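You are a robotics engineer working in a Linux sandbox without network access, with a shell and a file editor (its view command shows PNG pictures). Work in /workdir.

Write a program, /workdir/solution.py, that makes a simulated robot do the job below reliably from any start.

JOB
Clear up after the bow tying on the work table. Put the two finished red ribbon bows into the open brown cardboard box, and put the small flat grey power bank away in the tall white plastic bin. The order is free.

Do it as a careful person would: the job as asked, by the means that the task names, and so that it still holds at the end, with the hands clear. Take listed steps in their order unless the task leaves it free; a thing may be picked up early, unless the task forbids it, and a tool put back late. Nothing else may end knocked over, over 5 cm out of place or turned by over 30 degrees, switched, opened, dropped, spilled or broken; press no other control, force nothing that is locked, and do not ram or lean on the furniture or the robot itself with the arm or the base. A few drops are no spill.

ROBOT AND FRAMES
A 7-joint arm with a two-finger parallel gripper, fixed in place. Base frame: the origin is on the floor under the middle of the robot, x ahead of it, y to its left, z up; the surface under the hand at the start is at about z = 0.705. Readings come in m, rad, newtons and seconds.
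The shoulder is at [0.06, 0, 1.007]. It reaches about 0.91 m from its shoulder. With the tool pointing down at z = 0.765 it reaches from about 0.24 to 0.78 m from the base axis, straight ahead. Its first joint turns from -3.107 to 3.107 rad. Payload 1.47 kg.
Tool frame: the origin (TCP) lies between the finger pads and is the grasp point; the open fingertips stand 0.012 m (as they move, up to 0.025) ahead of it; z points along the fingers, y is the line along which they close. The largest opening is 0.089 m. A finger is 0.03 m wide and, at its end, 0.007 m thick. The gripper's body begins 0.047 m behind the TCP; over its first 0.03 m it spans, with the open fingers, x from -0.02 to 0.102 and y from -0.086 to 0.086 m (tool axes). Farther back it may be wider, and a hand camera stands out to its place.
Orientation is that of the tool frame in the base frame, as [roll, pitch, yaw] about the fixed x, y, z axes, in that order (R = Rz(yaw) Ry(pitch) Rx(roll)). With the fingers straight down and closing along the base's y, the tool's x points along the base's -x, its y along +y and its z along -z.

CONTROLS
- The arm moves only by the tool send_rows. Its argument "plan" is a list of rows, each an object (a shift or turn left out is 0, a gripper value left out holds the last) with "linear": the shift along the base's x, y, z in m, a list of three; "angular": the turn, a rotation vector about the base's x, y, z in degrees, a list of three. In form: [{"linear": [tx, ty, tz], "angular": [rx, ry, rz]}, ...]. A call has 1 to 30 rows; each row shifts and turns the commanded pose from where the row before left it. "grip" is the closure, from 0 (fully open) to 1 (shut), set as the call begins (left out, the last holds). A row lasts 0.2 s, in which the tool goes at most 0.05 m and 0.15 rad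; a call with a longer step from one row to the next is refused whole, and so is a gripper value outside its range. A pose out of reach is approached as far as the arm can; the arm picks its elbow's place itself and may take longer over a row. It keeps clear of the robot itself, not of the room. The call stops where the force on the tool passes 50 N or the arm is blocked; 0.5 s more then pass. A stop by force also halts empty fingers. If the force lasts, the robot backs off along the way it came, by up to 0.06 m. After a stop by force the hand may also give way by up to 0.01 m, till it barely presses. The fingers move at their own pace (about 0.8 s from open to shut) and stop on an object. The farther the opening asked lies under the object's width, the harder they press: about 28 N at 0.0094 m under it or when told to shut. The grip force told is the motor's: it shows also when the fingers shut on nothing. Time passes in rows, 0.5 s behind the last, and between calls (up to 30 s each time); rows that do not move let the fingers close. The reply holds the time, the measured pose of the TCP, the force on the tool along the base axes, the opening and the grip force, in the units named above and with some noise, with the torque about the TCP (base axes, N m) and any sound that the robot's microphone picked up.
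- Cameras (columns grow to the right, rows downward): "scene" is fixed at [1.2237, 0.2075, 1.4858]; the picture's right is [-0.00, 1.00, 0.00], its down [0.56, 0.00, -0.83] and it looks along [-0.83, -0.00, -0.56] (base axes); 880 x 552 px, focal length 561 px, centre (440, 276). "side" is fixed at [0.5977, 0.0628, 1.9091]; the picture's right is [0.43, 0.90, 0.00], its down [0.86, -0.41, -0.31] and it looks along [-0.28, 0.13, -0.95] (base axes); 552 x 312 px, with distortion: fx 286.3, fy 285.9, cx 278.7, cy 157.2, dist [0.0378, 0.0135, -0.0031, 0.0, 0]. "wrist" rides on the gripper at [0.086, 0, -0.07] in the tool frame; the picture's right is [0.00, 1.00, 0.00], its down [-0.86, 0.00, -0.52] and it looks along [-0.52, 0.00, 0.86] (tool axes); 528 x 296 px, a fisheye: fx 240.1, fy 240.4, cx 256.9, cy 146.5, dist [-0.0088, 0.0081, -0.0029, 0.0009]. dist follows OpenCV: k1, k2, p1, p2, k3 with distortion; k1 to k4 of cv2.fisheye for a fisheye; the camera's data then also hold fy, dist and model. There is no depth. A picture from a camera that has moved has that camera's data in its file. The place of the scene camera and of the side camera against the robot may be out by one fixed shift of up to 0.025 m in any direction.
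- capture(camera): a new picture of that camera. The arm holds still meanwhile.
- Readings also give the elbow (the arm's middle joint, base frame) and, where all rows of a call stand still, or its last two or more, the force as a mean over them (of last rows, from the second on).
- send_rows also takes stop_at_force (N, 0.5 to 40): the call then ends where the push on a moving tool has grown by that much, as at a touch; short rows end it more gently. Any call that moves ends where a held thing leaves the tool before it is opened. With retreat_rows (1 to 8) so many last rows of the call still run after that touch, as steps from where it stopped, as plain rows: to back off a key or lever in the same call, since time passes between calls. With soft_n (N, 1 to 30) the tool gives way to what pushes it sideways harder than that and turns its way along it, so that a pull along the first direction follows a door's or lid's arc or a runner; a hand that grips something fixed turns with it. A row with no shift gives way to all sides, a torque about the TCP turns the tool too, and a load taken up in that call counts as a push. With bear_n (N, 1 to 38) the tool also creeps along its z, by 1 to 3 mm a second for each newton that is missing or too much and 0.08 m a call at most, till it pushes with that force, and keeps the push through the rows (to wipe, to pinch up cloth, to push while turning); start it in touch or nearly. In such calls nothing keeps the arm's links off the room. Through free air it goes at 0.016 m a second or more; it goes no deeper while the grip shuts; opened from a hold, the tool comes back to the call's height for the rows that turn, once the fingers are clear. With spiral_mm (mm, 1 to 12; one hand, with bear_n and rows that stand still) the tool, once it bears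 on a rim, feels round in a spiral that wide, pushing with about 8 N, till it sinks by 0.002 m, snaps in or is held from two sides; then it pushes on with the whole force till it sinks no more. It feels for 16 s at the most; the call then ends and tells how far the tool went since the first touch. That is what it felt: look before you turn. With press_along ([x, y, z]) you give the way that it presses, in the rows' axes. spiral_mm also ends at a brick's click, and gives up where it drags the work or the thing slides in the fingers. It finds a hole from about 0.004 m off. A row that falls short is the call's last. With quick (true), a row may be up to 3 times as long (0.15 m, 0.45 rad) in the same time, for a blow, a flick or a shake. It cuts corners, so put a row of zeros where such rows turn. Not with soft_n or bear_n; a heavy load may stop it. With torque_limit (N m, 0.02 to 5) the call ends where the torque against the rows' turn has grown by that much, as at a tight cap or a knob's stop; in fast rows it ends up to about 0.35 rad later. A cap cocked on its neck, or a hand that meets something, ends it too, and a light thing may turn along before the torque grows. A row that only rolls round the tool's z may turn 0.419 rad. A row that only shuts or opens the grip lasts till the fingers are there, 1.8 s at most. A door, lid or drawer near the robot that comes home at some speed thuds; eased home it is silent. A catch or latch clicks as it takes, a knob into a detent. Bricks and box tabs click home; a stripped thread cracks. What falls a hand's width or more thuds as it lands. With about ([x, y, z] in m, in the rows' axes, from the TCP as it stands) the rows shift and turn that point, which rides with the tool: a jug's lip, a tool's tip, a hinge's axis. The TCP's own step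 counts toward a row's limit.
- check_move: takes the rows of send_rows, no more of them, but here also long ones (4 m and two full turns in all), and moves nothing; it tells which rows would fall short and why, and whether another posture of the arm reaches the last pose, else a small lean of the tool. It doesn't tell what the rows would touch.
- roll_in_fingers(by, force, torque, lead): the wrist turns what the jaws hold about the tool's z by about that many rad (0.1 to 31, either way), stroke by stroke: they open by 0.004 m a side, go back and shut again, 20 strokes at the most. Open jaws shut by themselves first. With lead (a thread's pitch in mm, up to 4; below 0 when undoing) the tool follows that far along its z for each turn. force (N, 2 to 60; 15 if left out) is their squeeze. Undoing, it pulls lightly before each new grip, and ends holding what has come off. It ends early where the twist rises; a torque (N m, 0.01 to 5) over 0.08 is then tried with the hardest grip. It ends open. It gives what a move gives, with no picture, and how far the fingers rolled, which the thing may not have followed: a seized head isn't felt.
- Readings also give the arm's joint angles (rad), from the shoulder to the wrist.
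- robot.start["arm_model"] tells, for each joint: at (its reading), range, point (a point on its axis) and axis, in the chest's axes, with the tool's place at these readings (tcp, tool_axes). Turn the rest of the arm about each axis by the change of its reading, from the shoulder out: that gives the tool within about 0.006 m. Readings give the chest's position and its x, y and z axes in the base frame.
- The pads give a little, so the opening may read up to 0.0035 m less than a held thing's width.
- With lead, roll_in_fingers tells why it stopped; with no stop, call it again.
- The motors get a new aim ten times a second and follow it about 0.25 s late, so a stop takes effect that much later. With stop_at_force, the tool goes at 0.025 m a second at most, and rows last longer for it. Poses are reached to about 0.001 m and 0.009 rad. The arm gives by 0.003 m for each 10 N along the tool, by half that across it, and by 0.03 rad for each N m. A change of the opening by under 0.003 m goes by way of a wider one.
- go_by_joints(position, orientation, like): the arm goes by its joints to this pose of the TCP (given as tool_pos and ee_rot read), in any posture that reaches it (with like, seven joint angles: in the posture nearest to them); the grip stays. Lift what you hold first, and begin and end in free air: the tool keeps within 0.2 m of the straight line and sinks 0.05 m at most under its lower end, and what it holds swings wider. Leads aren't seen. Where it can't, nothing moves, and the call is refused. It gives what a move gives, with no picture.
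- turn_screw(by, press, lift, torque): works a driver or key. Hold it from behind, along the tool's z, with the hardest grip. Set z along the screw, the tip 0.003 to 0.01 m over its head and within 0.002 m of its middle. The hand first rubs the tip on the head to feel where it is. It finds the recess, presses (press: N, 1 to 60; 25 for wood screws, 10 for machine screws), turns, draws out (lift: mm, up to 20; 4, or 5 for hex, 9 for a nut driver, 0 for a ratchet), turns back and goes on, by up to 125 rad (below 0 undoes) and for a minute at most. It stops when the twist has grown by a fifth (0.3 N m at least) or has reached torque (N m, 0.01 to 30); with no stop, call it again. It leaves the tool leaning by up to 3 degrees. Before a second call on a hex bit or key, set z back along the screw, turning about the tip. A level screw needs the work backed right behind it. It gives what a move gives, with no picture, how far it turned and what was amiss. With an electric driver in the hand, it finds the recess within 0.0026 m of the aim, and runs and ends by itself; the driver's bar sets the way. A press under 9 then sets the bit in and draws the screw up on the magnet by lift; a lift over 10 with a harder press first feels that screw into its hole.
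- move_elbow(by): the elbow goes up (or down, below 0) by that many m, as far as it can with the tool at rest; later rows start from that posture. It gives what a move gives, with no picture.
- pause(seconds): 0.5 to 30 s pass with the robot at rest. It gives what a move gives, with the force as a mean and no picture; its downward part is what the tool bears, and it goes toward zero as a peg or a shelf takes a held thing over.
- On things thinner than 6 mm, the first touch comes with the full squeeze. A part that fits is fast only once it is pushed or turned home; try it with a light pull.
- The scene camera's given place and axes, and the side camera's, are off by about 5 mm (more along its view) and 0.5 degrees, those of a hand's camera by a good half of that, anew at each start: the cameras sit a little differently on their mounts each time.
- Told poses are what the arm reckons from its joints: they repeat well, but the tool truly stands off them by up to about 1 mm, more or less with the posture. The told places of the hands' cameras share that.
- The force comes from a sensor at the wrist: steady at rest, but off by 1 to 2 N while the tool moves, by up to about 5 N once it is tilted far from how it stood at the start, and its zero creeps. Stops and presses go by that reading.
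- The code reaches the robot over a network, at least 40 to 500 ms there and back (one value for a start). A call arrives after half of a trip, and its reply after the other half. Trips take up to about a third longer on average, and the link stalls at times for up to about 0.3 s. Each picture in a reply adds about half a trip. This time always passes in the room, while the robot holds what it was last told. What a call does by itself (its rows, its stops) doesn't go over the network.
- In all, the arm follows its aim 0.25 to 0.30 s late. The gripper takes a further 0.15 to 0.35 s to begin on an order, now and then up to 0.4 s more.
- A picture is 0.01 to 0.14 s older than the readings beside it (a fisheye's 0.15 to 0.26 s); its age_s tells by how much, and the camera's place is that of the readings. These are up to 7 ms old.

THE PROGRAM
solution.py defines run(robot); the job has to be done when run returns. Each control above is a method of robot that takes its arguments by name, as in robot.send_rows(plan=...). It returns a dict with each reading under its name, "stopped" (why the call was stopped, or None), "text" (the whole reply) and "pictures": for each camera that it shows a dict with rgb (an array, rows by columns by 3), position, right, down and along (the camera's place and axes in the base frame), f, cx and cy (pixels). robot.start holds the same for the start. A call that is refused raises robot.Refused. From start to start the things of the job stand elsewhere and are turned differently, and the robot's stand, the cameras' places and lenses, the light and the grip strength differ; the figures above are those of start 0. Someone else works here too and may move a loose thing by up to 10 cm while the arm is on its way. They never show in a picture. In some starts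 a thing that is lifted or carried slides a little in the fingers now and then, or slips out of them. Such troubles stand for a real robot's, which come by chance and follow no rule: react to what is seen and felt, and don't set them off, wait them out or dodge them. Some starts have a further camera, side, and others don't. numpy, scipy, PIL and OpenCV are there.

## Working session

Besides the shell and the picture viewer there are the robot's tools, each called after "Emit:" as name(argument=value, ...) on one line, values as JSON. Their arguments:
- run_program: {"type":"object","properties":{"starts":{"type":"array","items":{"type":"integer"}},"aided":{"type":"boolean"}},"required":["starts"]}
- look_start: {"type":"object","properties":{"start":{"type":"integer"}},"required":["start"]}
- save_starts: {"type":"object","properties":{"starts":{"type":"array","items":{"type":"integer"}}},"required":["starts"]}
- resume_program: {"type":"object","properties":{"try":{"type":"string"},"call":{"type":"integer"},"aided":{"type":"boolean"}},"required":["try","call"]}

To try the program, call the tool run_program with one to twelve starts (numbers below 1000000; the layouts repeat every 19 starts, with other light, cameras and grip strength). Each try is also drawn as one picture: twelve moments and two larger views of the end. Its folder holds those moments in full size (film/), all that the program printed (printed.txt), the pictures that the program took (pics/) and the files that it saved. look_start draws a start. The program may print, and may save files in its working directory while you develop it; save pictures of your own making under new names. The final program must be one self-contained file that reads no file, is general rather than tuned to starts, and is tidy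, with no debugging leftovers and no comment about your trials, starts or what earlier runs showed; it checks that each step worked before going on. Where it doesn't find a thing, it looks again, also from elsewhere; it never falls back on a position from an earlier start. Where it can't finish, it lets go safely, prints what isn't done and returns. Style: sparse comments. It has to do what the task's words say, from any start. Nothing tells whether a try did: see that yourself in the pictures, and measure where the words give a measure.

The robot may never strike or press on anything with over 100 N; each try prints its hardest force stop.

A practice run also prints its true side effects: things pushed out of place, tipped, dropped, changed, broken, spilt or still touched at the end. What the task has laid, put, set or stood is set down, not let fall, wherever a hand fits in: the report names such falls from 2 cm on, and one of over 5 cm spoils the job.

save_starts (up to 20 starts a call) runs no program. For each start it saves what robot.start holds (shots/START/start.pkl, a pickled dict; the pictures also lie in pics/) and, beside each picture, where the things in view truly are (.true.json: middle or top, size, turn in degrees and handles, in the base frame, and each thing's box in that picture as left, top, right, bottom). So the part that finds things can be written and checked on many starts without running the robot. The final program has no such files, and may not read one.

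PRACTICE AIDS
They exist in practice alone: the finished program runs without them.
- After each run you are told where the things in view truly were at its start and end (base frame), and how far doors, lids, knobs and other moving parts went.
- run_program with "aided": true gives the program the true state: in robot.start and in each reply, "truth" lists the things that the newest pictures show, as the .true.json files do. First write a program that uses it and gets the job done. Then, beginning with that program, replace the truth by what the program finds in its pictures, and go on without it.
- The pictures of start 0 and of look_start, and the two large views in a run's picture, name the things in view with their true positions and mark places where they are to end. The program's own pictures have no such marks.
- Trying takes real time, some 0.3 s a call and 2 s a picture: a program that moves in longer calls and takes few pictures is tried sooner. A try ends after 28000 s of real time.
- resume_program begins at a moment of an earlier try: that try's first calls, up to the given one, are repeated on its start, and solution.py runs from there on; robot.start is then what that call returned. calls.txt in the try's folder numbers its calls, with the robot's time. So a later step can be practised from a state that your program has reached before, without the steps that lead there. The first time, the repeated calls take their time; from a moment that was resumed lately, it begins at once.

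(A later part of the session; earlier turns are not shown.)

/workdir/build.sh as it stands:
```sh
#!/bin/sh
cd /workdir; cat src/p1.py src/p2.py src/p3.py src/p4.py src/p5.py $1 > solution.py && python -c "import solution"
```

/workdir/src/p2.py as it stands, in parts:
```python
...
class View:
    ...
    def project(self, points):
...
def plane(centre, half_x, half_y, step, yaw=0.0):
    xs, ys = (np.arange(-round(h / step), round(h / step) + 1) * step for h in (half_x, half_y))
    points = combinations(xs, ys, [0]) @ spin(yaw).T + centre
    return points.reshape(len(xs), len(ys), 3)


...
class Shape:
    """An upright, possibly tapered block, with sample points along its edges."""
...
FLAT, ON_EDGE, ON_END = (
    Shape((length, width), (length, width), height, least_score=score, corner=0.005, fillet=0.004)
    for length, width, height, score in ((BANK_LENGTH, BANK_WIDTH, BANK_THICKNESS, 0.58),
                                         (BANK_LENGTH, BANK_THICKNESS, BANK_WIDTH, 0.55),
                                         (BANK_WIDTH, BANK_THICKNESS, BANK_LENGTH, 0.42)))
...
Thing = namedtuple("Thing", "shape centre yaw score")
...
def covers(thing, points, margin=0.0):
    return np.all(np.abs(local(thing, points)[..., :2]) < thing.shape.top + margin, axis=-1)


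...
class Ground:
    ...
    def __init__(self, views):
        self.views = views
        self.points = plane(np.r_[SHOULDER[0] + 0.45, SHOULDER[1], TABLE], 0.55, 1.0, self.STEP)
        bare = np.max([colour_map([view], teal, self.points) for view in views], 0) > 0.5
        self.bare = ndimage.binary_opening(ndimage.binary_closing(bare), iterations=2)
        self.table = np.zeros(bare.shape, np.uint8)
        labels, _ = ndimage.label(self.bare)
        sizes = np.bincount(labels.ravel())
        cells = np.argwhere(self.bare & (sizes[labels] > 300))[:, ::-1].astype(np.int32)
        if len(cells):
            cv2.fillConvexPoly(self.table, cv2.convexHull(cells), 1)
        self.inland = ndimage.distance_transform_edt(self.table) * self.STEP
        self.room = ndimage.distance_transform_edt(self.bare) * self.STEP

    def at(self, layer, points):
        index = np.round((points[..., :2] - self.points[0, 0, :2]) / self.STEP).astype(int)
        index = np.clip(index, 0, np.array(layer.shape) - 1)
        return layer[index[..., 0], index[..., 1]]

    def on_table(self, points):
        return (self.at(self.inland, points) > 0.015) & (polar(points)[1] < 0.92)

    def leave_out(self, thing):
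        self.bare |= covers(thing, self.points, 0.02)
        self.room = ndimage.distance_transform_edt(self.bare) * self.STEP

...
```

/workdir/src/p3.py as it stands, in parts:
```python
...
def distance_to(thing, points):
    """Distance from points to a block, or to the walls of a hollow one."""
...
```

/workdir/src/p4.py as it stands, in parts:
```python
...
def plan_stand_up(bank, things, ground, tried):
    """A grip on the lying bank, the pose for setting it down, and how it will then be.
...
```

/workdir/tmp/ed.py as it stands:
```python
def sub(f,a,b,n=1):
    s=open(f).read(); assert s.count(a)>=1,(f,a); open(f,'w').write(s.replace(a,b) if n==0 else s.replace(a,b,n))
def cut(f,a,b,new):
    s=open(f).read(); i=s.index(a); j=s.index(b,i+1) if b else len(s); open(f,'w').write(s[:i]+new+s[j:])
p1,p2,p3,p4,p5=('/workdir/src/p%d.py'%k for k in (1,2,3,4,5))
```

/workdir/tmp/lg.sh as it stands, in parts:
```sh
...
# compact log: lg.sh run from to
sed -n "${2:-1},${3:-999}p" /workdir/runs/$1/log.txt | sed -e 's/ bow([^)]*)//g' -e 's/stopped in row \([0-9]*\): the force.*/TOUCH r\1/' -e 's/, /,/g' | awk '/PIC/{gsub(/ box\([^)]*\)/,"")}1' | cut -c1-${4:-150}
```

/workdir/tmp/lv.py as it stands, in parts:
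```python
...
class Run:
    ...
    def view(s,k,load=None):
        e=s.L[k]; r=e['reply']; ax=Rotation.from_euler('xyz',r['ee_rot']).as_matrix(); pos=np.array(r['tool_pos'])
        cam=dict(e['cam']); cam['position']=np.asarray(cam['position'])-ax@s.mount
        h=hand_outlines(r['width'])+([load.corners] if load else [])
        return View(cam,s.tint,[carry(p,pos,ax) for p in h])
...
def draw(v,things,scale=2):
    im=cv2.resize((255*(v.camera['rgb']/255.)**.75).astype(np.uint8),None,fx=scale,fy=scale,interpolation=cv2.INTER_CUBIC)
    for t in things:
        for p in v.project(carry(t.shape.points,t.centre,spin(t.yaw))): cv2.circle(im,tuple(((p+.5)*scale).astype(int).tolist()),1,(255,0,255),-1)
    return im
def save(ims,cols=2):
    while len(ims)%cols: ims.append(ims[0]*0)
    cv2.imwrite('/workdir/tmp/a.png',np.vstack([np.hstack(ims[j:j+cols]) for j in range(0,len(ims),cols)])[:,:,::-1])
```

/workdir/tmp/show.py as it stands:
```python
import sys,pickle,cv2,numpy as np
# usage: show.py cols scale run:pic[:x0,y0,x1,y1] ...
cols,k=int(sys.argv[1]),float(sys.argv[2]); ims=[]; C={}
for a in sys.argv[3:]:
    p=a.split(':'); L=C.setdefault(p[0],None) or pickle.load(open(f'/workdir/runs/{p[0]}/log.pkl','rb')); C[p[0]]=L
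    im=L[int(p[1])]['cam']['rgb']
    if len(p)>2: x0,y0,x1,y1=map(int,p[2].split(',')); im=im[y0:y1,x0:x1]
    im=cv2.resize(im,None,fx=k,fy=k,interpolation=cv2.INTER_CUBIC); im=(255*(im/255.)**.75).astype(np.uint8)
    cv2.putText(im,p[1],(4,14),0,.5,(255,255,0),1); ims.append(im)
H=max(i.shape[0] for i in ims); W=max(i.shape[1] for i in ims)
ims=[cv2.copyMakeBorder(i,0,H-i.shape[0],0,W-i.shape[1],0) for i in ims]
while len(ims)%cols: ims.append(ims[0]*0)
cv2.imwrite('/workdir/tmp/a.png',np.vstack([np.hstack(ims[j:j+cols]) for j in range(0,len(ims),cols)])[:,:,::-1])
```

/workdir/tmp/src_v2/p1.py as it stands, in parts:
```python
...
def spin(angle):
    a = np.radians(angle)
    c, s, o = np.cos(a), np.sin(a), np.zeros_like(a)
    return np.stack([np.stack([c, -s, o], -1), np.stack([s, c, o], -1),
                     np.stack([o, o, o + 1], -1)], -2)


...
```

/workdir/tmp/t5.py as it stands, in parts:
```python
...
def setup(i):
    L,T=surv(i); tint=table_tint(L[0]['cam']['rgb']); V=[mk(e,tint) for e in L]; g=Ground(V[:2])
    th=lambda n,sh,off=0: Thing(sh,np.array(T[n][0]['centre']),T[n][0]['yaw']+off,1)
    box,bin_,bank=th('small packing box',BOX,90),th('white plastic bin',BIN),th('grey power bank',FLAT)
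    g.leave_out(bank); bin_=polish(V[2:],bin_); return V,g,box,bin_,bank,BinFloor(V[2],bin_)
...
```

```bash
cd /workdir && head -16 tmp/t2.py | cut -c1-220; timeout 550 python tmp/t5.py 38 57 2>&1 | grep -v "^[0-9]* grip" | cut -c1-170
```

```text
exec(open('tmp/surv.py').read())
def err(t,T,off=0): return '%.2f e%3.0f %3.0f'%(t.score,1e3*np.linalg.norm(t.centre[:2]-T['centre'][:2]),wrap(t.yaw-T['yaw']-off,180))
def rival(f,T,off=0): 
    r=[t.score for t in f if np.linalg.norm(t.centre[:2]-T['centre'][:2])>.03 or abs(wrap(t.yaw-T['yaw']-off,180))>20]; return ' r%.2f'%(r[0] if r else 0)
def bows_true(T):
    p=np.array(T['grey power bank'][0]['centre'])
    return [dict(centre=(p+[.286,-.133,-.002]).tolist(),yaw=96),dict(centre=(p+[.299,-.04,-.002]).tolist(),yaw=-94)]
if __name__=='__main__':
  for i in range(int(sys.argv[1]),int(sys.argv[2])):
    L,T=surv(i); t0=time.time(); tint=table_tint(L[0]['cam']['rgb']); V=[mk(e,tint) for e in L]; g=Ground(V[:2]); o=[]; W=V[:2]
    for shape,n,off in ((BOX,'small packing box',90),(BIN,'white plastic bin',0),(FLAT,'grey power bank',0)):
        f=search(W,shape,np.array([.5,.2]),.75,g.on_table)
        o.append(err(f[0],T[n][0],off)+rival(f,T[n][0],off) if f else 'none')
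        if shape is BIN and f: o.append(err(refine(V[2:],f[0],.012),T[n][0])); W=[v.without(f[0]) for v in W]
    o.append(' '.join((lambda t:'%.2f(%.2f %.2f)'%(t.score,*(t.centre-T[n][0]['centre'])[:2]))(search(W,sh,np.array([.5,.2]),.75,g.on_table)[0]) for sh in (ON_EDGE,ON_END)))
    b=[]
    top h135 p12 land [0.037 0.   ] [ 0.812 86.655 12.   ] cost 0.8 short 0.000 gap 12 14 stretch 0.532 entry -0.043 32.0 0.7s
    top h15 p12 land [ 0.043 -0.   ] [ 0.812 99.    12.   ] cost 0.6 short 0.000 gap 13 15 stretch 0.624 entry 0.043 32.0 0.7s
    top h120 p12 land [ 0.043 -0.   ] [  0.812 119.655  12.   ] cost 0.6 short 0.000 gap 13 15 stretch 0.624 entry 0.043 32.0 0.6s
    top h30 p12 land [0.038 0.   ] [ 0.814 93.31  17.   ] cost 0.8 short 0.000 gap 14 17 stretch 0.617 entry -0.042 32.0 0.6s
    top h120 p12 land [0.039 0.   ] [ 0.814 84.38   7.   ] cost 0.8 short 0.000 gap 14 17 stretch 0.598 entry 0.039 32.0 0.6s
    top h120 p12 land [0.032 0.   ] [ 0.812 90.345 12.   ] cost 0.4 short 0.000 gap 14 17 stretch 0.580 entry -0.038 32.0 0.7s
    top h165 p12 land [0.043 0.   ] [  0.858 183.     12.   ] cost 0.6 short 0.000 gap 15 19 stretch 0.645 entry -0.017 -3.0 0.6s
    top h120 p12 land [0.032 0.   ] [ 0.812 90.    12.   ] cost 0.7 short 0.000 gap 14 17 stretch 0.513 entry -0.038 32.0 0.6s
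    top h120 p12 land [ 0.032 -0.   ] [ 0.812 91.655 12.   ] cost 0.7 short 0.000 gap 14 17 stretch 0.534 entry -0.038 32.0 0.6s
    top h120 p12 land [ 0.039 -0.   ] [  0.814 110.69    7.   ] cost 0.8 short 0.000 gap 14 17 stretch 0.541 entry 0.039 32.0 0.6s
    top h15 p12 land [ 0.032 -0.   ] [ 0.812 68.    12.   ] cost 0.4 short 0.000 gap 14 17 stretch 0.624 entry -0.038 32.0 0.7s
    top h135 p12 land [ 0.032 -0.   ] [ 0.812 62.    12.   ] cost 0.7 short 0.000 gap 14 17 stretch 0.562 entry -0.038 32.0 0.6s
    top h15 p22 land [ 0.011 -0.008] [ 0.824 69.035 22.   ] cost 4.2 short 0.000 gap 7 9 stretch 0.641 entry -0.049 32.0 0.6s
    top h120 p12 land [0.032 0.   ] [ 0.812 88.    12.   ] cost 0.4 short 0.000 gap 14 17 stretch 0.597 entry -0.038 32.0 0.7s
    top h135 p12 land [ 0.037 -0.   ] [ 0.858 76.345 12.   ] cost 0.4 short 0.000 gap 14 19 stretch 0.570 entry -0.043 32.0 0.6s
    top h30 p12 land [ 0.043 -0.   ] [ 0.812 73.804 12.   ] cost 0.6 short 0.000 gap 13 15 stretch 0.622 entry 0.043 32.0 0.7s
    top h120 p12 land [ 0.032 -0.   ] [ 0.812 69.    12.   ] cost 0.7 short 0.000 gap 14 17 stretch 0.555 entry -0.038 32.0 0.6s
    top h135 p12 land [ 0.032 -0.   ] [ 0.858 83.    12.   ] cost 0.1 short 0.000 gap 16 19 stretch 0.562 entry -0.038 32.0 0.6s
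    top h30 p12 land [0.032 0.   ] [ 0.812 91.    12.   ] cost 0.4 short 0.000 gap 14 17 stretch 0.630 entry -0.038 32.0 0.7s
```

Emit:
run_program(starts=[40,41,42,44,48,50,51,52,53,54,55,56], aided=true)

```text
start 40: the program ran to its end; ended at 236 s after 94 calls; force stops 0; side effects: none; picture: runs/021_start40/film.png
truly, at the start (base frame, m): ribbon bow middle [0.636, 0.137, 0.713], turned 96.0 degrees; small packing box middle [0.363, -0.078, 0.745], turned -158.0 degrees; ribbon bow middle [0.649, 0.23, 0.713], turned -94.0 degrees; grey power bank middle [0.35, 0.27, 0.715], turned 90.0 degrees; white plastic bin middle [0.356, 0.617, 0.84], turned -60.0 degrees
truly, at the end (base frame, m): ribbon bow middle [0.335, -0.037, 0.713], turned 106.0 degrees; small packing box middle [0.363, -0.078, 0.745], turned -158.0 degrees; ribbon bow middle [0.392, -0.124, 0.714], turned -67.0 degrees; grey power bank middle [0.375, 0.582, 0.765], turned -11.0 degrees; white plastic bin middle [0.356, 0.617, 0.84], turned -60.0 degrees
truly, parts that move: kitchen scale tare button slides from 0 (shut) to 2 (open) mm: -0 at the start, -0 to -0 on the way, -0 at the end; tally counter count key slides from 0 (shut) to 5 (open) mm: -0 at the start, -0 to -0 on the way, -0 at the end; tally counter clear key slides from 0 (shut) to 5 (open) mm: -0 at the start, -0 to -0 on the way, -0 at the end
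Done.

start 41: the program ran to its end; ended at 463 s after 205 calls; force stops 0; side effects: none; picture: runs/021_start41/film.png
truly, at the start (base frame, m): ribbon bow middle [0.586, 0.137, 0.713], turned 96.0 degrees; small packing box middle [0.381, -0.11, 0.745], turned 39.0 degrees; ribbon bow middle [0.599, 0.23, 0.713], turned -94.0 degrees; grey power bank middle [0.3, 0.27, 0.715], turned 90.0 degrees; white plastic bin middle [0.29, 0.663, 0.84], turned 94.0 degrees
truly, at the end (base frame, m): small packing box middle [0.381, -0.11, 0.745], turned 39.0 degrees; ribbon bow middle [0.338, -0.074, 0.713], turned 136.0 degrees; grey power bank middle [0.234, 0.195, 0.715], turned 81.0 degrees; white plastic bin middle [0.29, 0.663, 0.84], turned 94.0 degrees
truly, parts that move: kitchen scale tare button slides from 0 (shut) to 2 (open) mm: -0 at the start, -0 to -0 on the way, -0 at the end
Looking again: a thing is not as it was
Looking again: there is no room to take the power bank
Looking again: the grip missed the power bank
Looking again: a thing is not as it was
Looking again: a thing is not as it was
Looking again: there is no room to take the power bank
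Looking again: there is no room to take the power bank
Looking again: there is no room to take the power bank
Looking again: the grip missed the power bank
Looking again: the grip missed the power bank
Looking again: there is no room to take the power bank
Looking again: there is no room to take the power bank
Not done: the power bank is not in the bin

start 42: the program ran to its end; ended at 202 s after 94 calls; force stops 0; side effects: none; picture: runs/021_start42/film.png
truly, at the start (base frame, m): ribbon bow middle [0.586, 0.187, 0.713], turned 96.0 degrees; small packing box middle [0.394, -0.021, 0.745], turned 150.0 degrees; ribbon bow middle [0.599, 0.28, 0.713], turned -94.0 degrees; grey power bank middle [0.3, 0.32, 0.715], turned 90.0 degrees; white plastic bin middle [0.298, 0.637, 0.84], turned -97.0 degrees
truly, at the end (base frame, m): ribbon bow middle [0.412, 0.029, 0.713], turned 62.0 degrees; small packing box middle [0.394, -0.021, 0.745], turned 150.0 degrees; ribbon bow middle [0.374, -0.069, 0.714], turned -120.0 degrees; grey power bank middle [0.292, 0.597, 0.765], turned 16.0 degrees; white plastic bin middle [0.298, 0.637, 0.84], turned -97.0 degrees
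truly, parts that move: kitchen scale tare button slides from 0 (shut) to 2 (open) mm: -0 at the start, -0 to -0 on the way, -0 at the end; tally counter count key slides from 0 (shut) to 5 (open) mm: -0 at the start, -0 to -0 on the way, -0 at the end; tally counter clear key slides from 0 (shut) to 5 (open) mm: -0 at the start, -0 to -0 on the way, -0 at the end
Done.

start 44: the program ran to its end; ended at 277 s after 109 calls; force stops 0; side effects: none; picture: runs/021_start44/film.png
truly, at the start (base frame, m): ribbon bow middle [0.636, 0.137, 0.713], turned 96.0 degrees; small packing box middle [0.432, 0.057, 0.745], turned 179.0 degrees; ribbon bow middle [0.649, 0.23, 0.713], turned -94.0 degrees; grey power bank middle [0.35, 0.27, 0.715], turned 90.0 degrees; white plastic bin middle [0.353, 0.496, 0.84], turned 3.0 degrees
truly, at the end (base frame, m): ribbon bow middle [0.423, 0.004, 0.713], turned 90.0 degrees; small packing box middle [0.432, 0.057, 0.745], turned 179.0 degrees; ribbon bow middle [0.441, 0.11, 0.714], turned -91.0 degrees; grey power bank middle [0.393, 0.498, 0.765], turned -147.0 degrees; white plastic bin middle [0.353, 0.496, 0.84], turned 3.0 degrees
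truly, parts that move: kitchen scale tare button slides from 0 (shut) to 2 (open) mm: -0 at the start, -0 to -0 on the way, -0 at the end; tally counter count key slides from 0 (shut) to 5 (open) mm: -0 at the start, -0 to -0 on the way, -0 at the end; tally counter clear key slides from 0 (shut) to 5 (open) mm: -0 at the start, -0 to -0 on the way, -0 at the end
Done.

start 48: the program ran to its end; ended at 230 s after 98 calls; force stops 0; side effects: none; picture: runs/021_start48/film.png
truly, at the start (base frame, m): ribbon bow middle [0.586, 0.087, 0.713], turned 96.0 degrees; small packing box middle [0.404, -0.168, 0.745], turned 155.0 degrees; ribbon bow middle [0.599, 0.18, 0.713], turned -94.0 degrees; grey power bank middle [0.3, 0.22, 0.715], turned 90.0 degrees; white plastic bin middle [0.316, 0.656, 0.84], turned 68.0 degrees
truly, at the end (base frame, m): small packing box middle [0.404, -0.168, 0.745], turned 155.0 degrees; grey power bank middle [0.327, 0.688, 0.765], turned -1.0 degrees; white plastic bin middle [0.316, 0.656, 0.84], turned 68.0 degrees
truly, parts that move: kitchen scale tare button slides from 0 (shut) to 2 (open) mm: -0 at the start, -0 to -0 on the way, -0 at the end; tally counter count key slides from 0 (shut) to 5 (open) mm: -0 at the start, -0 to -0 on the way, -0 at the end; tally counter clear key slides from 0 (shut) to 5 (open) mm: -0 at the start, -0 to -0 on the way, -0 at the end
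Done.

start 50: the program ran to its end; ended at 390 s after 155 calls; force stops 0; side effects: none; picture: runs/021_start50/film.png
truly, at the start (base frame, m): small packing box middle [0.365, 0.005, 0.745], turned 142.0 degrees; grey power bank middle [0.35, 0.27, 0.715], turned 90.0 degrees; white plastic bin middle [0.343, 0.73, 0.84], turned 68.0 degrees
truly, at the end (base frame, m): small packing box middle [0.365, 0.005, 0.745], turned 142.0 degrees; grey power bank middle [0.36, 0.751, 0.767], turned -112.0 degrees; white plastic bin middle [0.343, 0.73, 0.84], turned 68.0 degrees
truly, parts that move: kitchen scale tare button slides from 0 (shut) to 2 (open) mm: -0 at the start, -0 to -0 on the way, -0 at the end; tally counter count key slides from 0 (shut) to 5 (open) mm: -0 at the start, -0 to -0 on the way, -0 at the end; tally counter clear key slides from 0 (shut) to 5 (open) mm: -0 at the start, -0 to -0 on the way, -0 at the end
Looking again: it slipped out of the fingers
Looking again: it slipped out of the fingers
Done.

start 51: the program ran to its end; ended at 219 s after 94 calls; force stops 0; side effects: none; picture: runs/021_start51/film.png
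truly, at the start (base frame, m): ribbon bow middle [0.636, 0.137, 0.713], turned 96.0 degrees; small packing box middle [0.388, -0.072, 0.745], turned 176.0 degrees; grey power bank middle [0.35, 0.27, 0.715], turned 90.0 degrees; white plastic bin middle [0.409, 0.583, 0.84], turned 88.0 degrees
truly, at the end (base frame, m): ribbon bow middle [0.377, -0.121, 0.713], turned 87.0 degrees; small packing box middle [0.388, -0.072, 0.745], turned 176.0 degrees; ribbon bow middle [0.399, -0.023, 0.714], turned -93.0 degrees; grey power bank middle [0.41, 0.618, 0.765], turned -165.0 degrees; white plastic bin middle [0.409, 0.583, 0.84], turned 88.0 degrees
truly, parts that move: kitchen scale tare button slides from 0 (shut) to 2 (open) mm: -0 at the start, -0 to -0 on the way, -0 at the end; tally counter count key slides from 0 (shut) to 5 (open) mm: -0 at the start, -0 to -0 on the way, -0 at the end
Done.

start 52: the program ran to its end; ended at 246 s after 107 calls; force stops 0; side effects: none; picture: runs/021_start52/film.png
truly, at the start (base frame, m): ribbon bow middle [0.586, 0.187, 0.713], turned 96.0 degrees; small packing box middle [0.306, 0.074, 0.745], turned -139.0 degrees; ribbon bow middle [0.599, 0.28, 0.713], turned -94.0 degrees; grey power bank middle [0.3, 0.32, 0.715], turned 90.0 degrees; white plastic bin middle [0.284, 0.598, 0.84], turned 76.0 degrees
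truly, at the end (base frame, m): ribbon bow middle [0.335, 0.026, 0.713], turned 131.0 degrees; small packing box middle [0.306, 0.074, 0.745], turned -139.0 degrees; ribbon bow middle [0.281, 0.116, 0.714], turned -50.0 degrees; grey power bank middle [0.293, 0.638, 0.765], turned -39.0 degrees; white plastic bin middle [0.284, 0.598, 0.84], turned 76.0 degrees
truly, parts that move: kitchen scale tare button slides from 0 (shut) to 2 (open) mm: -0 at the start, -0 to -0 on the way, -0 at the end; tally counter count key slides from 0 (shut) to 5 (open) mm: -0 at the start, -0 to -0 on the way, -0 at the end; tally counter clear key slides from 0 (shut) to 5 (open) mm: -0 at the start, -0 to -0 on the way, -0 at the end
Done.

start 53: the program ran to its end; ended at 259 s after 115 calls; force stops 0; side effects: none; picture: runs/021_start53/film.png
truly, at the start (base frame, m): ribbon bow middle [0.636, 0.137, 0.713], turned 96.0 degrees; small packing box middle [0.378, 0.02, 0.745], turned -139.0 degrees; ribbon bow middle [0.65, 0.23, 0.713], turned -94.0 degrees; grey power bank middle [0.35, 0.27, 0.715], turned 90.0 degrees; white plastic bin middle [0.353, 0.656, 0.84], turned -105.0 degrees
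truly, at the end (base frame, m): ribbon bow middle [0.405, -0.024, 0.713], turned 131.0 degrees; small packing box middle [0.378, 0.02, 0.745], turned -139.0 degrees; ribbon bow middle [0.348, 0.067, 0.714], turned -51.0 degrees; grey power bank middle [0.341, 0.618, 0.765], turned -173.0 degrees; white plastic bin middle [0.353, 0.656, 0.84], turned -105.0 degrees
truly, parts that move: kitchen scale tare button slides from 0 (shut) to 2 (open) mm: -0 at the start, -0 to -0 on the way, -0 at the end; tally counter count key slides from 0 (shut) to 5 (open) mm: -0 at the start, -0 to -0 on the way, -0 at the end; tally counter clear key slides from 0 (shut) to 5 (open) mm: -0 at the start, -0 to -0 on the way, -0 at the end
Looking again: it slipped out of the fingers
Done.

start 54: the program ran to its end; ended at 392 s after 162 calls; force stops 0; side effects: none; picture: runs/021_start54/film.png
truly, at the start (base frame, m): ribbon bow middle [0.636, 0.137, 0.713], turned 96.0 degrees; small packing box middle [0.405, -0.147, 0.745], turned 175.0 degrees; ribbon bow middle [0.65, 0.23, 0.713], turned -94.0 degrees; grey power bank middle [0.35, 0.27, 0.715], turned 90.0 degrees; white plastic bin middle [0.342, 0.574, 0.84], turned 69.0 degrees
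truly, at the end (base frame, m): ribbon bow middle [0.402, -0.093, 0.713], turned 88.0 degrees; small packing box middle [0.405, -0.147, 0.745], turned 175.0 degrees; ribbon bow middle [0.409, -0.198, 0.714], turned -93.0 degrees; grey power bank middle [0.358, 0.624, 0.765], turned 135.0 degrees; white plastic bin middle [0.342, 0.574, 0.84], turned 69.0 degrees
truly, parts that move: kitchen scale tare button slides from 0 (shut) to 2 (open) mm: -0 at the start, -0 to -0 on the way, -0 at the end; tally counter count key slides from 0 (shut) to 5 (open) mm: -0 at the start, -0 to -0 on the way, -0 at the end; tally counter clear key slides from 0 (shut) to 5 (open) mm: -0 at the start, -0 to -0 on the way, -0 at the end
Looking again: it slipped out of the fingers
Looking again: it slipped out of the fingers
Done.

start 55: the program ran to its end; ended at 237 s after 107 calls; force stops 0; side effects: none; picture: runs/021_start55/film.png
truly, at the start (base frame, m): ribbon bow middle [0.636, 0.087, 0.713], turned 96.0 degrees; small packing box middle [0.366, 0.006, 0.745], turned 145.0 degrees; ribbon bow middle [0.65, 0.18, 0.713], turned -94.0 degrees; grey power bank middle [0.35, 0.22, 0.715], turned 90.0 degrees; white plastic bin middle [0.327, 0.555, 0.84], turned 83.0 degrees
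truly, at the end (base frame, m): ribbon bow middle [0.39, 0.053, 0.713], turned 57.0 degrees; small packing box middle [0.366, 0.006, 0.745], turned 145.0 degrees; ribbon bow middle [0.34, -0.044, 0.714], turned -124.0 degrees; grey power bank middle [0.333, 0.591, 0.765], turned -107.0 degrees; white plastic bin middle [0.327, 0.555, 0.84], turned 83.0 degrees
truly, parts that move: kitchen scale tare button slides from 0 (shut) to 2 (open) mm: -0 at the start, -0 to -0 on the way, -0 at the end; tally counter count key slides from 0 (shut) to 5 (open) mm: -0 at the start, -0 to -0 on the way, -0 at the end; tally counter clear key slides from 0 (shut) to 5 (open) mm: -0 at the start, -0 to -0 on the way, -0 at the end
Done.

start 56: the program ran to its end; ended at 241 s after 94 calls; force stops 0; side effects: none; picture: runs/021_start56/film.png
truly, at the start (base frame, m): ribbon bow middle [0.636, 0.087, 0.713], turned 96.0 degrees; small packing box middle [0.434, -0.112, 0.745], turned -64.0 degrees; ribbon bow middle [0.649, 0.18, 0.713], turned -94.0 degrees; grey power bank middle [0.35, 0.22, 0.715], turned 90.0 degrees; white plastic bin middle [0.409, 0.62, 0.84], turned 91.0 degrees
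truly, at the end (base frame, m): ribbon bow middle [0.475, -0.081, 0.713], turned 28.0 degrees; small packing box middle [0.434, -0.112, 0.745], turned -64.0 degrees; ribbon bow middle [0.386, -0.144, 0.714], turned -150.0 degrees; grey power bank middle [0.412, 0.658, 0.765], turned 16.0 degrees; white plastic bin middle [0.409, 0.62, 0.84], turned 91.0 degrees
truly, parts that move: kitchen scale tare button slides from 0 (shut) to 2 (open) mm: -0 at the start, -0 to -0 on the way, -0 at the end; tally counter count key slides from 0 (shut) to 5 (open) mm: -0 at the start, -0 to -0 on the way, -0 at the end; tally counter clear key slides from 0 (shut) to 5 (open) mm: -0 at the start, -0 to -0 on the way, -0 at the end
Done.
```

```bash
cd /workdir && awk '/PIC 12/{f=1} f{print}' runs/021_start41/log.txt | sed -e 's/ bow([^)]*)//g' -e 's/ box([^)]*)//' -e 's/ bin([^)]*)//' -e 's/, /,/g' -e 's/stopped in row \([0-9]*\): the force.*/TOUCH r\1/' -e 's/ q \[[^]]*\]//' | cut -c1-150 | head -130
```

```text
 47 PIC 12 bank(0.300 0.270 0.715 y90.0 t0)
 48 t110 n15 [0.325,0.425,1.18] h58 p31 F [0.0,-0.1,0.2] w0.0887 g0 el1.30  
 49 PIC 13 bank(0.300 0.270 0.715 y90.0 t0)
identify BIN(0.290 0.665 93 s0.60) BOX(0.377 -0.110 129 s0.80) FLAT(0.300 0.270 90 s0.88) [] boxed 1.43 mount [0.001,0.001,-0.002]
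 50 t118 n1 [0.325,0.425,1.18] h58 p31 F [0.2,-0.5,-0.3] w0.0887 g0 el1.30  
 51 t121 n10 [0.293,0.62,1.14] h93 p31 F [0.1,-0.1,-0.1] w0.0887 g0 el1.27  
 52 PIC 14 bank(0.300 0.270 0.715 y90.0 t0)
sight BIN(0.289 0.665 93 s0.62) shift 0.00212
plan_stand_up Grip(0 -35 0.025 0.732 0.08) [0.369,0.375,0.786,120.0,55.0] END(0.360 0.390 210 s1.00)
 53 t127 n18 [0.301,0.295,0.802] h90 p-35 F [-0.4,0.1,0.0] w0.0887 g0 el1.26  
 54 t128 n1 [0.3,0.295,0.802] h90 p-35 F [-0.1,0.3,-0.2] w0.0800 g0 el1.26  
 55 PIC 15 bank(0.300 0.270 0.715 y90.0 t0)
sight FLAT(0.300 0.267 90 s0.74) shift 0.003985
 56 t130 n5 [0.299,0.291,0.792] h90 p-35 F [-0.5,0.6,0.0] w0.0800 g0 el1.26  
 57 t134 n13 [0.299,0.292,0.732] h90 p-35 F [-0.3,0.4,0.0] w0.0800 g0 el1.23  
 58 PIC 16 bank(0.234 0.195 0.715 y81.0 t0)
RETRY in sight a thing is not as it was
RETRY in surround a thing is not as it was
RETRY in stand_bank_up a thing is not as it was
RETRY in move_bank a thing is not as it was
 59 t137 n10 [0.299,0.292,0.812] h90 p-35 F [-0.3,0.1,-0.2] w0.0800 g0 el1.26  
recover done
 60 t138 n1 [0.299,0.292,0.812] h90 p-35 F [-0.6,0.4,0.0] w0.0887 g0 el1.26  
 61 t143 n20 [0.438,0.032,1.2] h5 p31 F [-0.2,0.4,-0.3] w0.0887 g0 el1.27  
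 62 PIC 17 bank(0.234 0.195 0.715 y81.0 t0)
 63 t148 n15 [0.325,0.424,1.18] h58 p31 F [-0.1,-0.2,-0.1] w0.0887 g0 el1.30  
 64 PIC 18 bank(0.234 0.195 0.715 y81.0 t0)
identify BIN(0.286 0.664 97 s0.59) BOX(0.381 -0.115 129 s0.82) FLAT(0.235 0.197 82 s0.73) [] boxed 1.45 mount [0.001,0.001,-0.002]
 65 t153 n1 [0.325,0.424,1.18] h58 p31 F [0.3,-0.3,-0.1] w0.0887 g0 el1.30  
 66 t156 n10 [0.291,0.619,1.139] h96 p31 F [0.2,-0.2,-0.3] w0.0887 g0 el1.27  
 67 PIC 19 bank(0.234 0.195 0.715 y81.0 t0)
sight BIN(0.289 0.665 93 s0.62) shift 0.01095
RETRY in plan_stand_up there is no room to take the power bank
RETRY in surround there is no room to take the power bank
RETRY in stand_bank_up there is no room to take the power bank
RETRY in move_bank there is no room to take the power bank
recover done
 68 t158 n1 [0.291,0.619,1.139] h96 p31 F [0.3,-0.5,-0.1] w0.0887 g0 el1.27  
 69 t163 n21 [0.439,0.033,1.2] h5 p31 F [0.0,0.2,-0.3] w0.0887 g0 el1.27  
 70 PIC 20 bank(0.234 0.195 0.715 y81.0 t0)
 71 t167 n15 [0.325,0.424,1.18] h58 p31 F [0.2,-0.2,0.0] w0.0887 g0 el1.30  
 72 PIC 21 bank(0.234 0.195 0.715 y81.0 t0)
identify BIN(0.291 0.665 92 s0.63) BOX(0.381 -0.115 129 s0.82) END(0.202 0.223 60 s0.62) [] boxed 1.374 mount [0.001,0.001,-0.002]
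 73 t172 n1 [0.325,0.424,1.18] h58 p31 F [0.0,0.0,-0.2] w0.0887 g0 el1.30  
 74 t175 n10 [0.293,0.62,1.14] h92 p31 F [0.0,-0.3,-0.2] w0.0887 g0 el1.27  
 75 PIC 22 bank(0.234 0.195 0.715 y81.0 t0)
sight BIN(0.289 0.664 93 s0.62) shift 0.003609
plan_top_grip Grip(0 12 -0.003 0.808 0.05)
 76 t180 n17 [0.201,0.221,0.878] h60 p12 F [0.0,0.2,-0.2] w0.0887 g0 el1.23  
 77 t181 n1 [0.201,0.221,0.878] h60 p12 F [0.1,0.5,0.0] w0.0499 g0 el1.23  
 78 PIC 23 bank(0.234 0.195 0.715 y81.0 t0)
sight END(0.190 0.239 83 s0.45) shift 0.03153
plan_top_grip Grip(0 12 -0.003 0.808 0.05)
 79 t185 n11 [0.189,0.236,0.879] h83 p12 F [0.1,0.0,0.1] w0.0499 g0 el1.25  
 80 t186 n1 [0.189,0.236,0.879] h83 p12 F [0.1,0.2,-0.1] w0.0499 g0 el1.25  
 81 PIC 24 bank(0.234 0.195 0.715 y81.0 t0)
sight END(0.189 0.237 89 s0.78) shift 0.005116
 82 t188 n5 [0.189,0.235,0.868] h89 p12 F [0.2,0.4,-0.2] w0.0499 g0 el1.25  
 83 t192 n13 [0.189,0.235,0.808] h89 p12 F [0.0,0.4,0.0] w0.0499 g0 el1.29  
 84 PIC 25 bank(0.234 0.195 0.715 y81.0 t0)
sight END(0.181 0.246 83 s0.72) shift 0.01411
surround done
 85 t194 n1 [0.189,0.235,0.808] h89 p12 F [-0.2,0.2,-0.1] w0.0099 g0 el1.29  
 86 t195 n1 [0.189,0.235,0.808] h89 p12 F [0.1,-0.1,-0.1] w0.0499 g0 el1.29  
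RETRY in move_bank the grip missed the power bank
 87 t198 n10 [0.189,0.235,0.888] h89 p12 F [0.1,0.2,-0.1] w0.0499 g0 el1.25  
recover done
 88 t200 n1 [0.189,0.235,0.888] h89 p12 F [0.0,0.1,0.0] w0.0887 g0 el1.25  
 89 t204 n19 [0.438,0.033,1.2] h5 p31 F [0.0,0.8,0.2] w0.0887 g0 el1.27  
 90 PIC 26 bank(0.234 0.195 0.715 y81.0 t0)
 91 t208 n15 [0.324,0.424,1.18] h58 p31 F [0.3,0.0,0.1] w0.0887 g0 el1.30  
 92 PIC 27 bank(0.234 0.195 0.715 y81.0 t0)
identify BIN(0.286 0.664 97 s0.60) BOX(0.381 -0.115 129 s0.82) END(0.244 0.234 165 s0.51) [] boxed 1.441 mount [0.001,0.001,-0.002]
 93 t214 n1 [0.324,0.424,1.18] h58 p31 F [0.2,0.1,0.1] w0.0887 g0 el1.30  
 94 t216 n10 [0.292,0.62,1.139] h96 p31 F [-0.1,-0.4,0.0] w0.0887 g0 el1.27  
 95 PIC 28 bank(0.234 0.195 0.715 y81.0 t0)
sight BIN(0.289 0.665 93 s0.61) shift 0.01095
plan_top_grip Grip(0 18 -0.008 0.814 0.05)
 96 t221 n16 [0.252,0.231,0.884] h165 p18 F [-0.1,0.0,0.2] w0.0887 g0 el1.30  
 97 t223 n1 [0.252,0.231,0.884] h165 p18 F [0.0,0.1,0.0] w0.0499 g0 el1.30  
 98 PIC 29 bank(0.234 0.195 0.715 y81.0 t0)
sight END(0.223 0.221 248 s0.49) shift 0.06541
plan_top_grip Grip(180 12 -0.003 0.808 0.05)
 99 t229 n21 [0.221,0.218,0.878] h68 p12 F [0.3,-0.2,0.0] w0.0499 g0 el1.19  
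 100 t230 n1 [0.221,0.218,0.879] h68 p12 F [0.1,0.0,0.1] w0.0499 g0 el1.19  
 101 PIC 30 bank(0.234 0.195 0.715 y81.0 t0)
sight END(0.205 0.226 238 s0.56) shift 0.02301
plan_top_grip Grip(180 12 -0.003 0.808 0.05)
 102 t233 n6 [0.204,0.224,0.878] h58 p12 F [0.3,-0.2,0.3] w0.0499 g0 el1.17  
 103 t234 n1 [0.204,0.224,0.878] h58 p12 F [0.1,0.1,-0.3] w0.0499 g0 el1.17  
 104 PIC 31 bank(0.234 0.195 0.715 y81.0 t0)
RETRY in sight a thing is not as it was
RETRY in surround a thing is not as it was
RETRY in move_bank a thing is not as it was
 105 t237 n10 [0.203,0.224,0.958] h58 p12 F [0.0,-0.2,-0.1] w0.0499 g0 el1.16  
recover done
 106 t239 n1 [0.203,0.224,0.958] h58 p12 F [0.1,0.2,-0.1] w0.0887 g0 el1.15  
 107 t243 n15 [0.438,0.033,1.2] h5 p31 F [0.0,0.4,-0.3] w0.0887 g0 el1.26  
 108 PIC 32 bank(0.234 0.195 0.715 y81.0 t0)
 109 t247 n15 [0.325,0.424,1.18] h58 p31 F [0.0,-0.1,-0.1] w0.0887 g0 el1.28  
 110 PIC 33 bank(0.234 0.195 0.715 y81.0 t0)
identify BIN(0.291 0.664 93 s0.61) BOX(0.381 -0.115 129 s0.82) END(0.246 0.238 141 s0.55) [] boxed 1.432 mount [0.001,0.001,-0.002]
 111 t253 n1 [0.325,0.424,1.18] h58 p31 F [0.1,0.0,0.0] w0.0887 g0 el1.28  
 112 t255 n10 [0.293,0.62,1.14] h93 p31 F [0.1,-0.1,0.4] w0.0887 g0 el1.26  
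 113 PIC 34 bank(0.234 0.195 0.715 y81.0 t0)
sight BIN(0.289 0.665 94 s0.62) shift 0.004143
plan_top_grip Grip(180 18 -0.008 0.814 0.05)
 114 t262 n24 [0.24,0.243,0.883] h-39 p18 F [-0.2,0.5,0.4] w0.0887 g0 el1.26  
 115 t264 n1 [0.24,0.243,0.883] h-39 p18 F [-0.3,0.4,0.1] w0.0499 g0 el1.26  
 116 PIC 35 bank(0.234 0.195 0.715 y81.0 t0)
RETRY in sight a thing is not as it was
RETRY in surround a thing is not as it was
RETRY in move_bank a thing is not as it was
 117 t267 n10 [0.24,0.243,0.964] h-39 p18 F [-0.4,0.1,-0.3] w0.0499 g0 el1.24  
recover done
 118 t268 n1 [0.24,0.243,0.964] h-39 p18 F [-0.4,0.3,0.2] w0.0887 g0 el1.24  
 119 t272 n14 [0.439,0.033,1.2] h5 p31 F [-0.2,0.2,0.1] w0.0887 g0 el1.26  
 120 PIC 36 bank(0.234 0.195 0.715 y81.0 t0)
 121 t276 n15 [0.325,0.425,1.18] h58 p31 F [0.0,-0.3,0.2] w0.0887 g0 el1.30  
 122 PIC 37 bank(0.234 0.195 0.715 y81.0 t0)
identify BIN(0.290 0.665 93 s0.61) BOX(0.381 -0.115 129 s0.82) FLAT(0.235 0.195 82 s0.73) [] boxed 1.402 mount [0.001,0.001,-0.002]
 123 t282 n1 [0.325,0.425,1.18] h58 p31 F [0.0,-0.2,0.3] w0.0887 g0 el1.30  
 124 t284 n10 [0.293,0.62,1.141] h93 p31 F [0.2,0.2,0.2] w0.0887 g0 el1.27  
 125 PIC 38 bank(0.234 0.195 0.715 y81.0 t0)
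sight BIN(0.289 0.665 93 s0.60) shift 0.001635
RETRY in plan_stand_up there is no room to take the power bank
RETRY in surround there is no room to take the power bank
RETRY in stand_bank_up there is no room to take the power bank
RETRY in move_bank there is no room to take the power bank
recover done
```

```bash
cd /workdir && python tmp/show.py 3 1 021_start41:{16,17,18,23,24,29}
```

```text
(no output)
```

View /workdir/tmp/a.png

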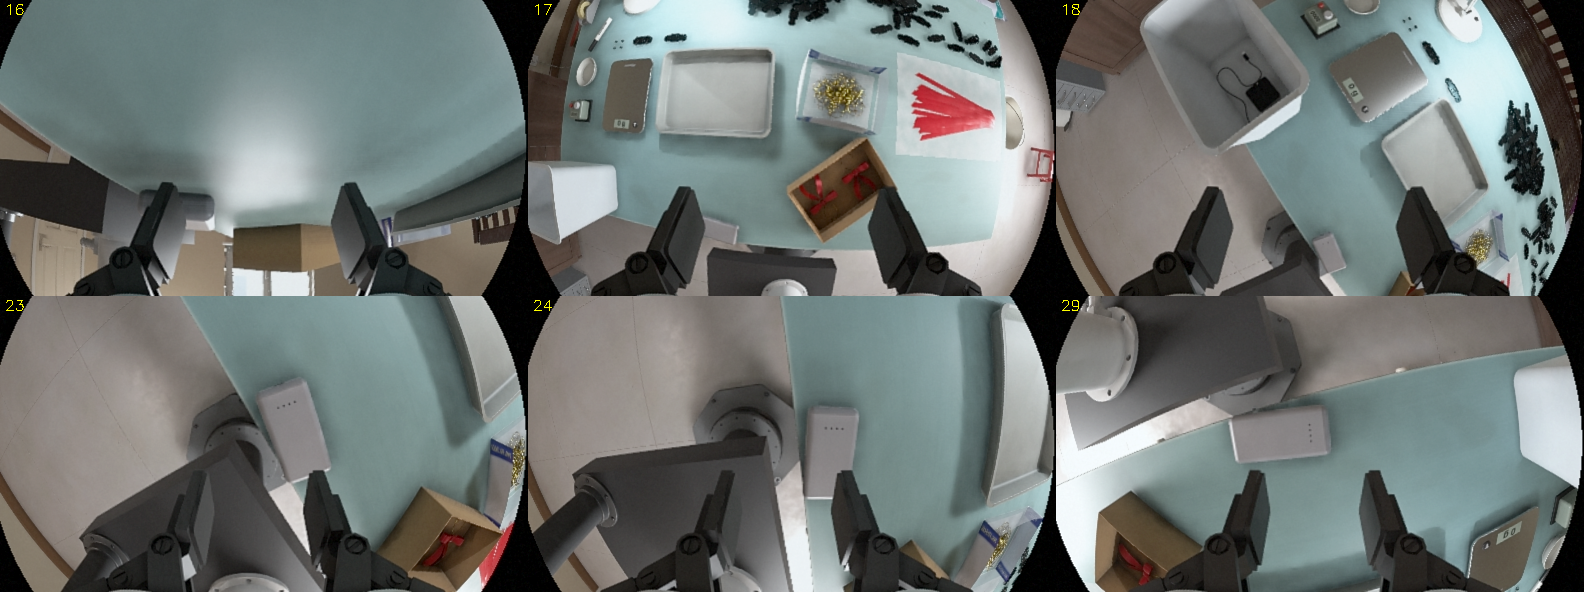

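```bash
cd /workdir/tmp && cat > t19.py <<'E'
from lv import *
from scipy.optimize import least_squares
R=Run('021_start41')
V={k:R.view(k) for k in (17,18,23,24,29)}
obs={24:(234,142),23:(228,148),29:(217,82)}
r=least_squares(lambda p:np.concatenate([V[k].project(p[None].astype(float))[0]-np.array(o) for k,o in obs.items()]).astype(float),[.15,.15,.7],diff_step=1e-2)
print(r.x,r.fun)
x,y,z=r.x
S=Shape((2*(x-.0),2*y),(2*(x-.0),2*y),.2)
save([draw(V[k],[Thing(S,np.array([0,0,z-.1]),0.,1)],1) for k in V],3)
E
python t19.py
```

```text
[0.15766678 0.20515952 0.66571308] [ 2.6817755   2.45423356  6.2626215  -0.97040545  2.5335326  -9.17051119]
```

View /workdir/tmp/a.png

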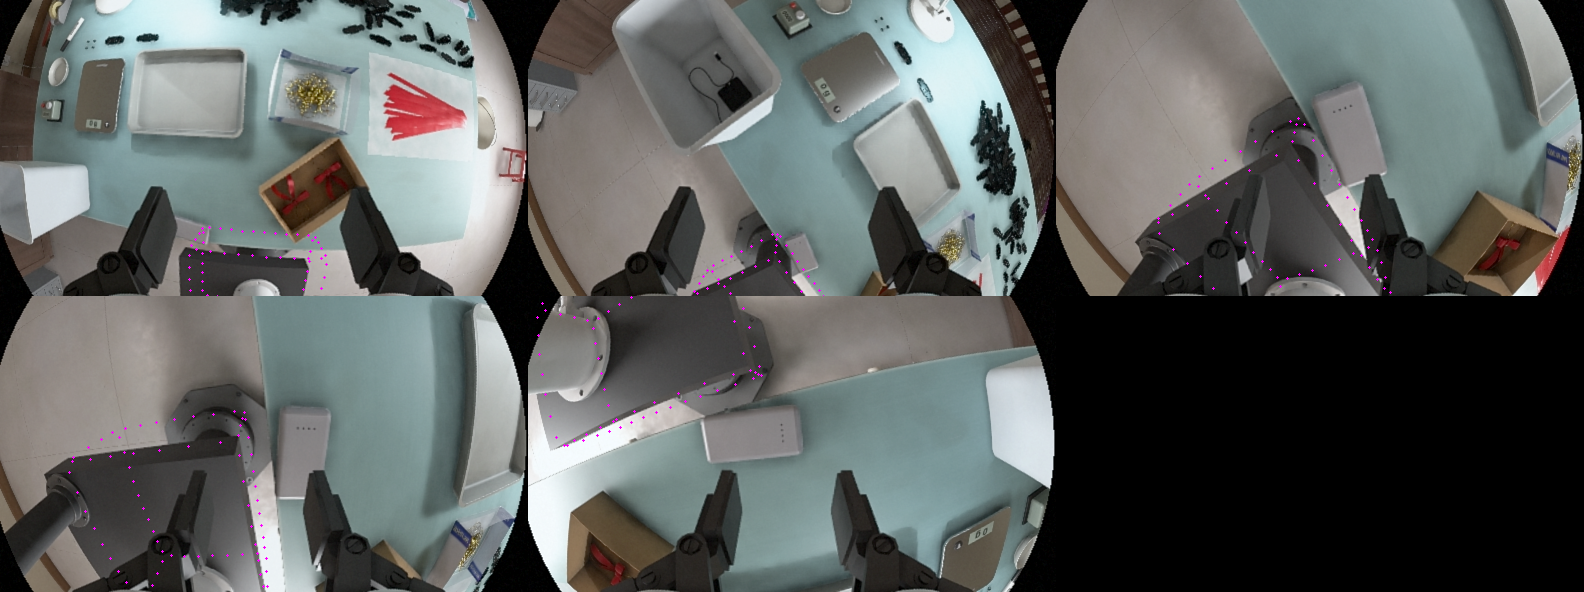

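```bash
cd /workdir/tmp && cat > e2.py <<'E'
from ed import *
sub(p2,'''        self.inland = ndimage.distance_transform_edt(self.table) * self.STEP
        self.room = ndimage.distance_transform_edt(self.bare) * self.STEP
''','''        self.inland = ndimage.distance_transform_edt(self.table) * self.STEP
        # there is free air just beyond the table's edge
        self.bare |= (ndimage.distance_transform_edt(1 - self.table) * self.STEP < 0.055) & (self.inland < 0.012)
        self.room = ndimage.distance_transform_edt(self.bare) * self.STEP
''')
sub(p2,'self.at(self.inland, points) > 0.015','self.at(self.inland, points) > 0.008')
E
python e2.py; cd ..; ./build.sh tmp/debug.py; cat tmp/surv.py | head -20; cat > tmp/t20.py <<'E'
exec(open('tmp/t5.py').read().split("if __name__")[0])
import copy
from multiprocessing import Pool
def one(i):
    V,g0,box,bin_,bank0,floor=setup(i); rng=np.random.default_rng(i); out=[]; n=0; bad=0
    while n<int(sys.argv[3]):
        r,a=rng.uniform(.04,.10),rng.uniform(0,360)
        b=bank0._replace(centre=bank0.centre+r*spin(a)[:,0],yaw=bank0.yaw+rng.uniform(-30,30))
        pts=plane(b.centre,*FLAT.top,.004,b.yaw)
        room=min(g0.at(g0.room,pts).min(),distance_to(box,pts).min(),distance_to(bin_,pts).min())
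        if room<.004 or g0.at(g0.inland,pts).min()==0 or covers(box,b.centre) : continue
        n+=1; g=copy.copy(g0); g.bare=g0.bare.copy(); g.leave_out(b)
        try: plan_stand_up(b,[box,bin_],g,[])
        except Retry as e:
            bad+=1; out.append('   (%.3f %.3f y%.0f) clutter %.3f box %.3f bin %.3f edge %.3f'%(*b.centre[:2],b.yaw,g0.at(g0.room,pts).min(),distance_to(box,pts).min(),distance_to(bin_,pts).min(),g0.at(g0.inland,pts).min()))
    return '\n'.join(['%d: %d of %d fail'%(i,bad,n)]+out)
if __name__=='__main__':
    with Pool(2) as P:
        for o in P.imap(one,range(int(sys.argv[1]),int(sys.argv[2]))): print(o,flush=True)
E
OMP_NUM_THREADS=1 timeout 570 python tmp/t20.py 38 57 10
```

```text
import sys,time,glob,pickle; sys.path.insert(0,'tmp')
import numpy as np
exec(open('src/p1.py').read()+open('src/p2.py').read()+open('src/p3.py').read())
def mk(e,tint):
    r=e['reply']; R=Rotation.from_euler('xyz',r['ee_rot']).as_matrix()
    return View(e['cam'],tint,[carry(h,np.array(r['tool_pos']),R) for h in hand_outlines(r['width'])])
def surv(i):
    L=pickle.load(open(glob.glob(f'runs/01[12]_start{i}/log.pkl')[0],'rb')); T={}
    for e in L:
        for t in e['truth']: T.setdefault(t['name'],{})[tuple(t['centre'])]=t
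    return L,{k:list(v.values()) for k,v in T.items()}
def draw(view,thing,im,col,k=3):
    sh=thing.shape; P=carry(sh.corners,thing.centre,spin(thing.yaw)); 
    for a,b in ((0,1),(1,3),(3,2),(2,0),(4,5),(5,7),(7,6),(6,4),(0,4),(1,5),(2,6),(3,7)):
        uv=(view.project(P[a]+(P[b]-P[a])*np.linspace(0,1,12)[:,None])+.5)*k
        cv2.polylines(im,[uv.astype(np.int32)],False,col,1)
def big(view,k=3): return cv2.resize(view.camera['rgb'],None,fx=k,fy=k,interpolation=cv2.INTER_CUBIC)
def crop(im,view,p,k=3,w=200):
    u,v=(view.project(np.array(p,float))*k).astype(int); im=cv2.copyMakeBorder(im,w,w,w,w,0); 
    u=np.clip(u,0,im.shape[1]-2*w); v=np.clip(v,0,im.shape[0]-2*w); return im[v:v+2*w,u:u+2*w]Traceback (most recent call last):
  File "/workdir/tmp/t20.py", line 1, in <module>
    exec(open('tmp/t5.py').read().split("if __name__")[0])
    ~~~~^^^^^^^^^^^^^^^^^^^^^^^^^^^^^^^^^^^^^^^^^^^^^^^^^^
  File "<string>", line 1
    exec(open('tmp/t2.py').read().split("
                                        ^
SyntaxError: unterminated string literal (detected at line 1)
```

```bash
cd /workdir; sed -i '1s/.*/exec(open("tmp\/t5.py").read().split("\\nif __name__")[0])/' tmp/t20.py; OMP_NUM_THREADS=1 timeout 570 python tmp/t20.py 38 57 10
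```

```text
38: 0 of 10 fail
39: 0 of 10 fail
40: 0 of 10 fail
41: 0 of 10 fail
42: 0 of 10 fail
43: 0 of 10 fail
44: 0 of 10 fail
45: 0 of 10 fail
46: 0 of 10 fail
47: 0 of 10 fail
48: 0 of 10 fail
49: 0 of 10 fail
50: 0 of 10 fail
51: 0 of 10 fail
52: 0 of 10 fail
53: 0 of 10 fail
54: 0 of 10 fail
55: 0 of 10 fail
56: 0 of 10 fail
```

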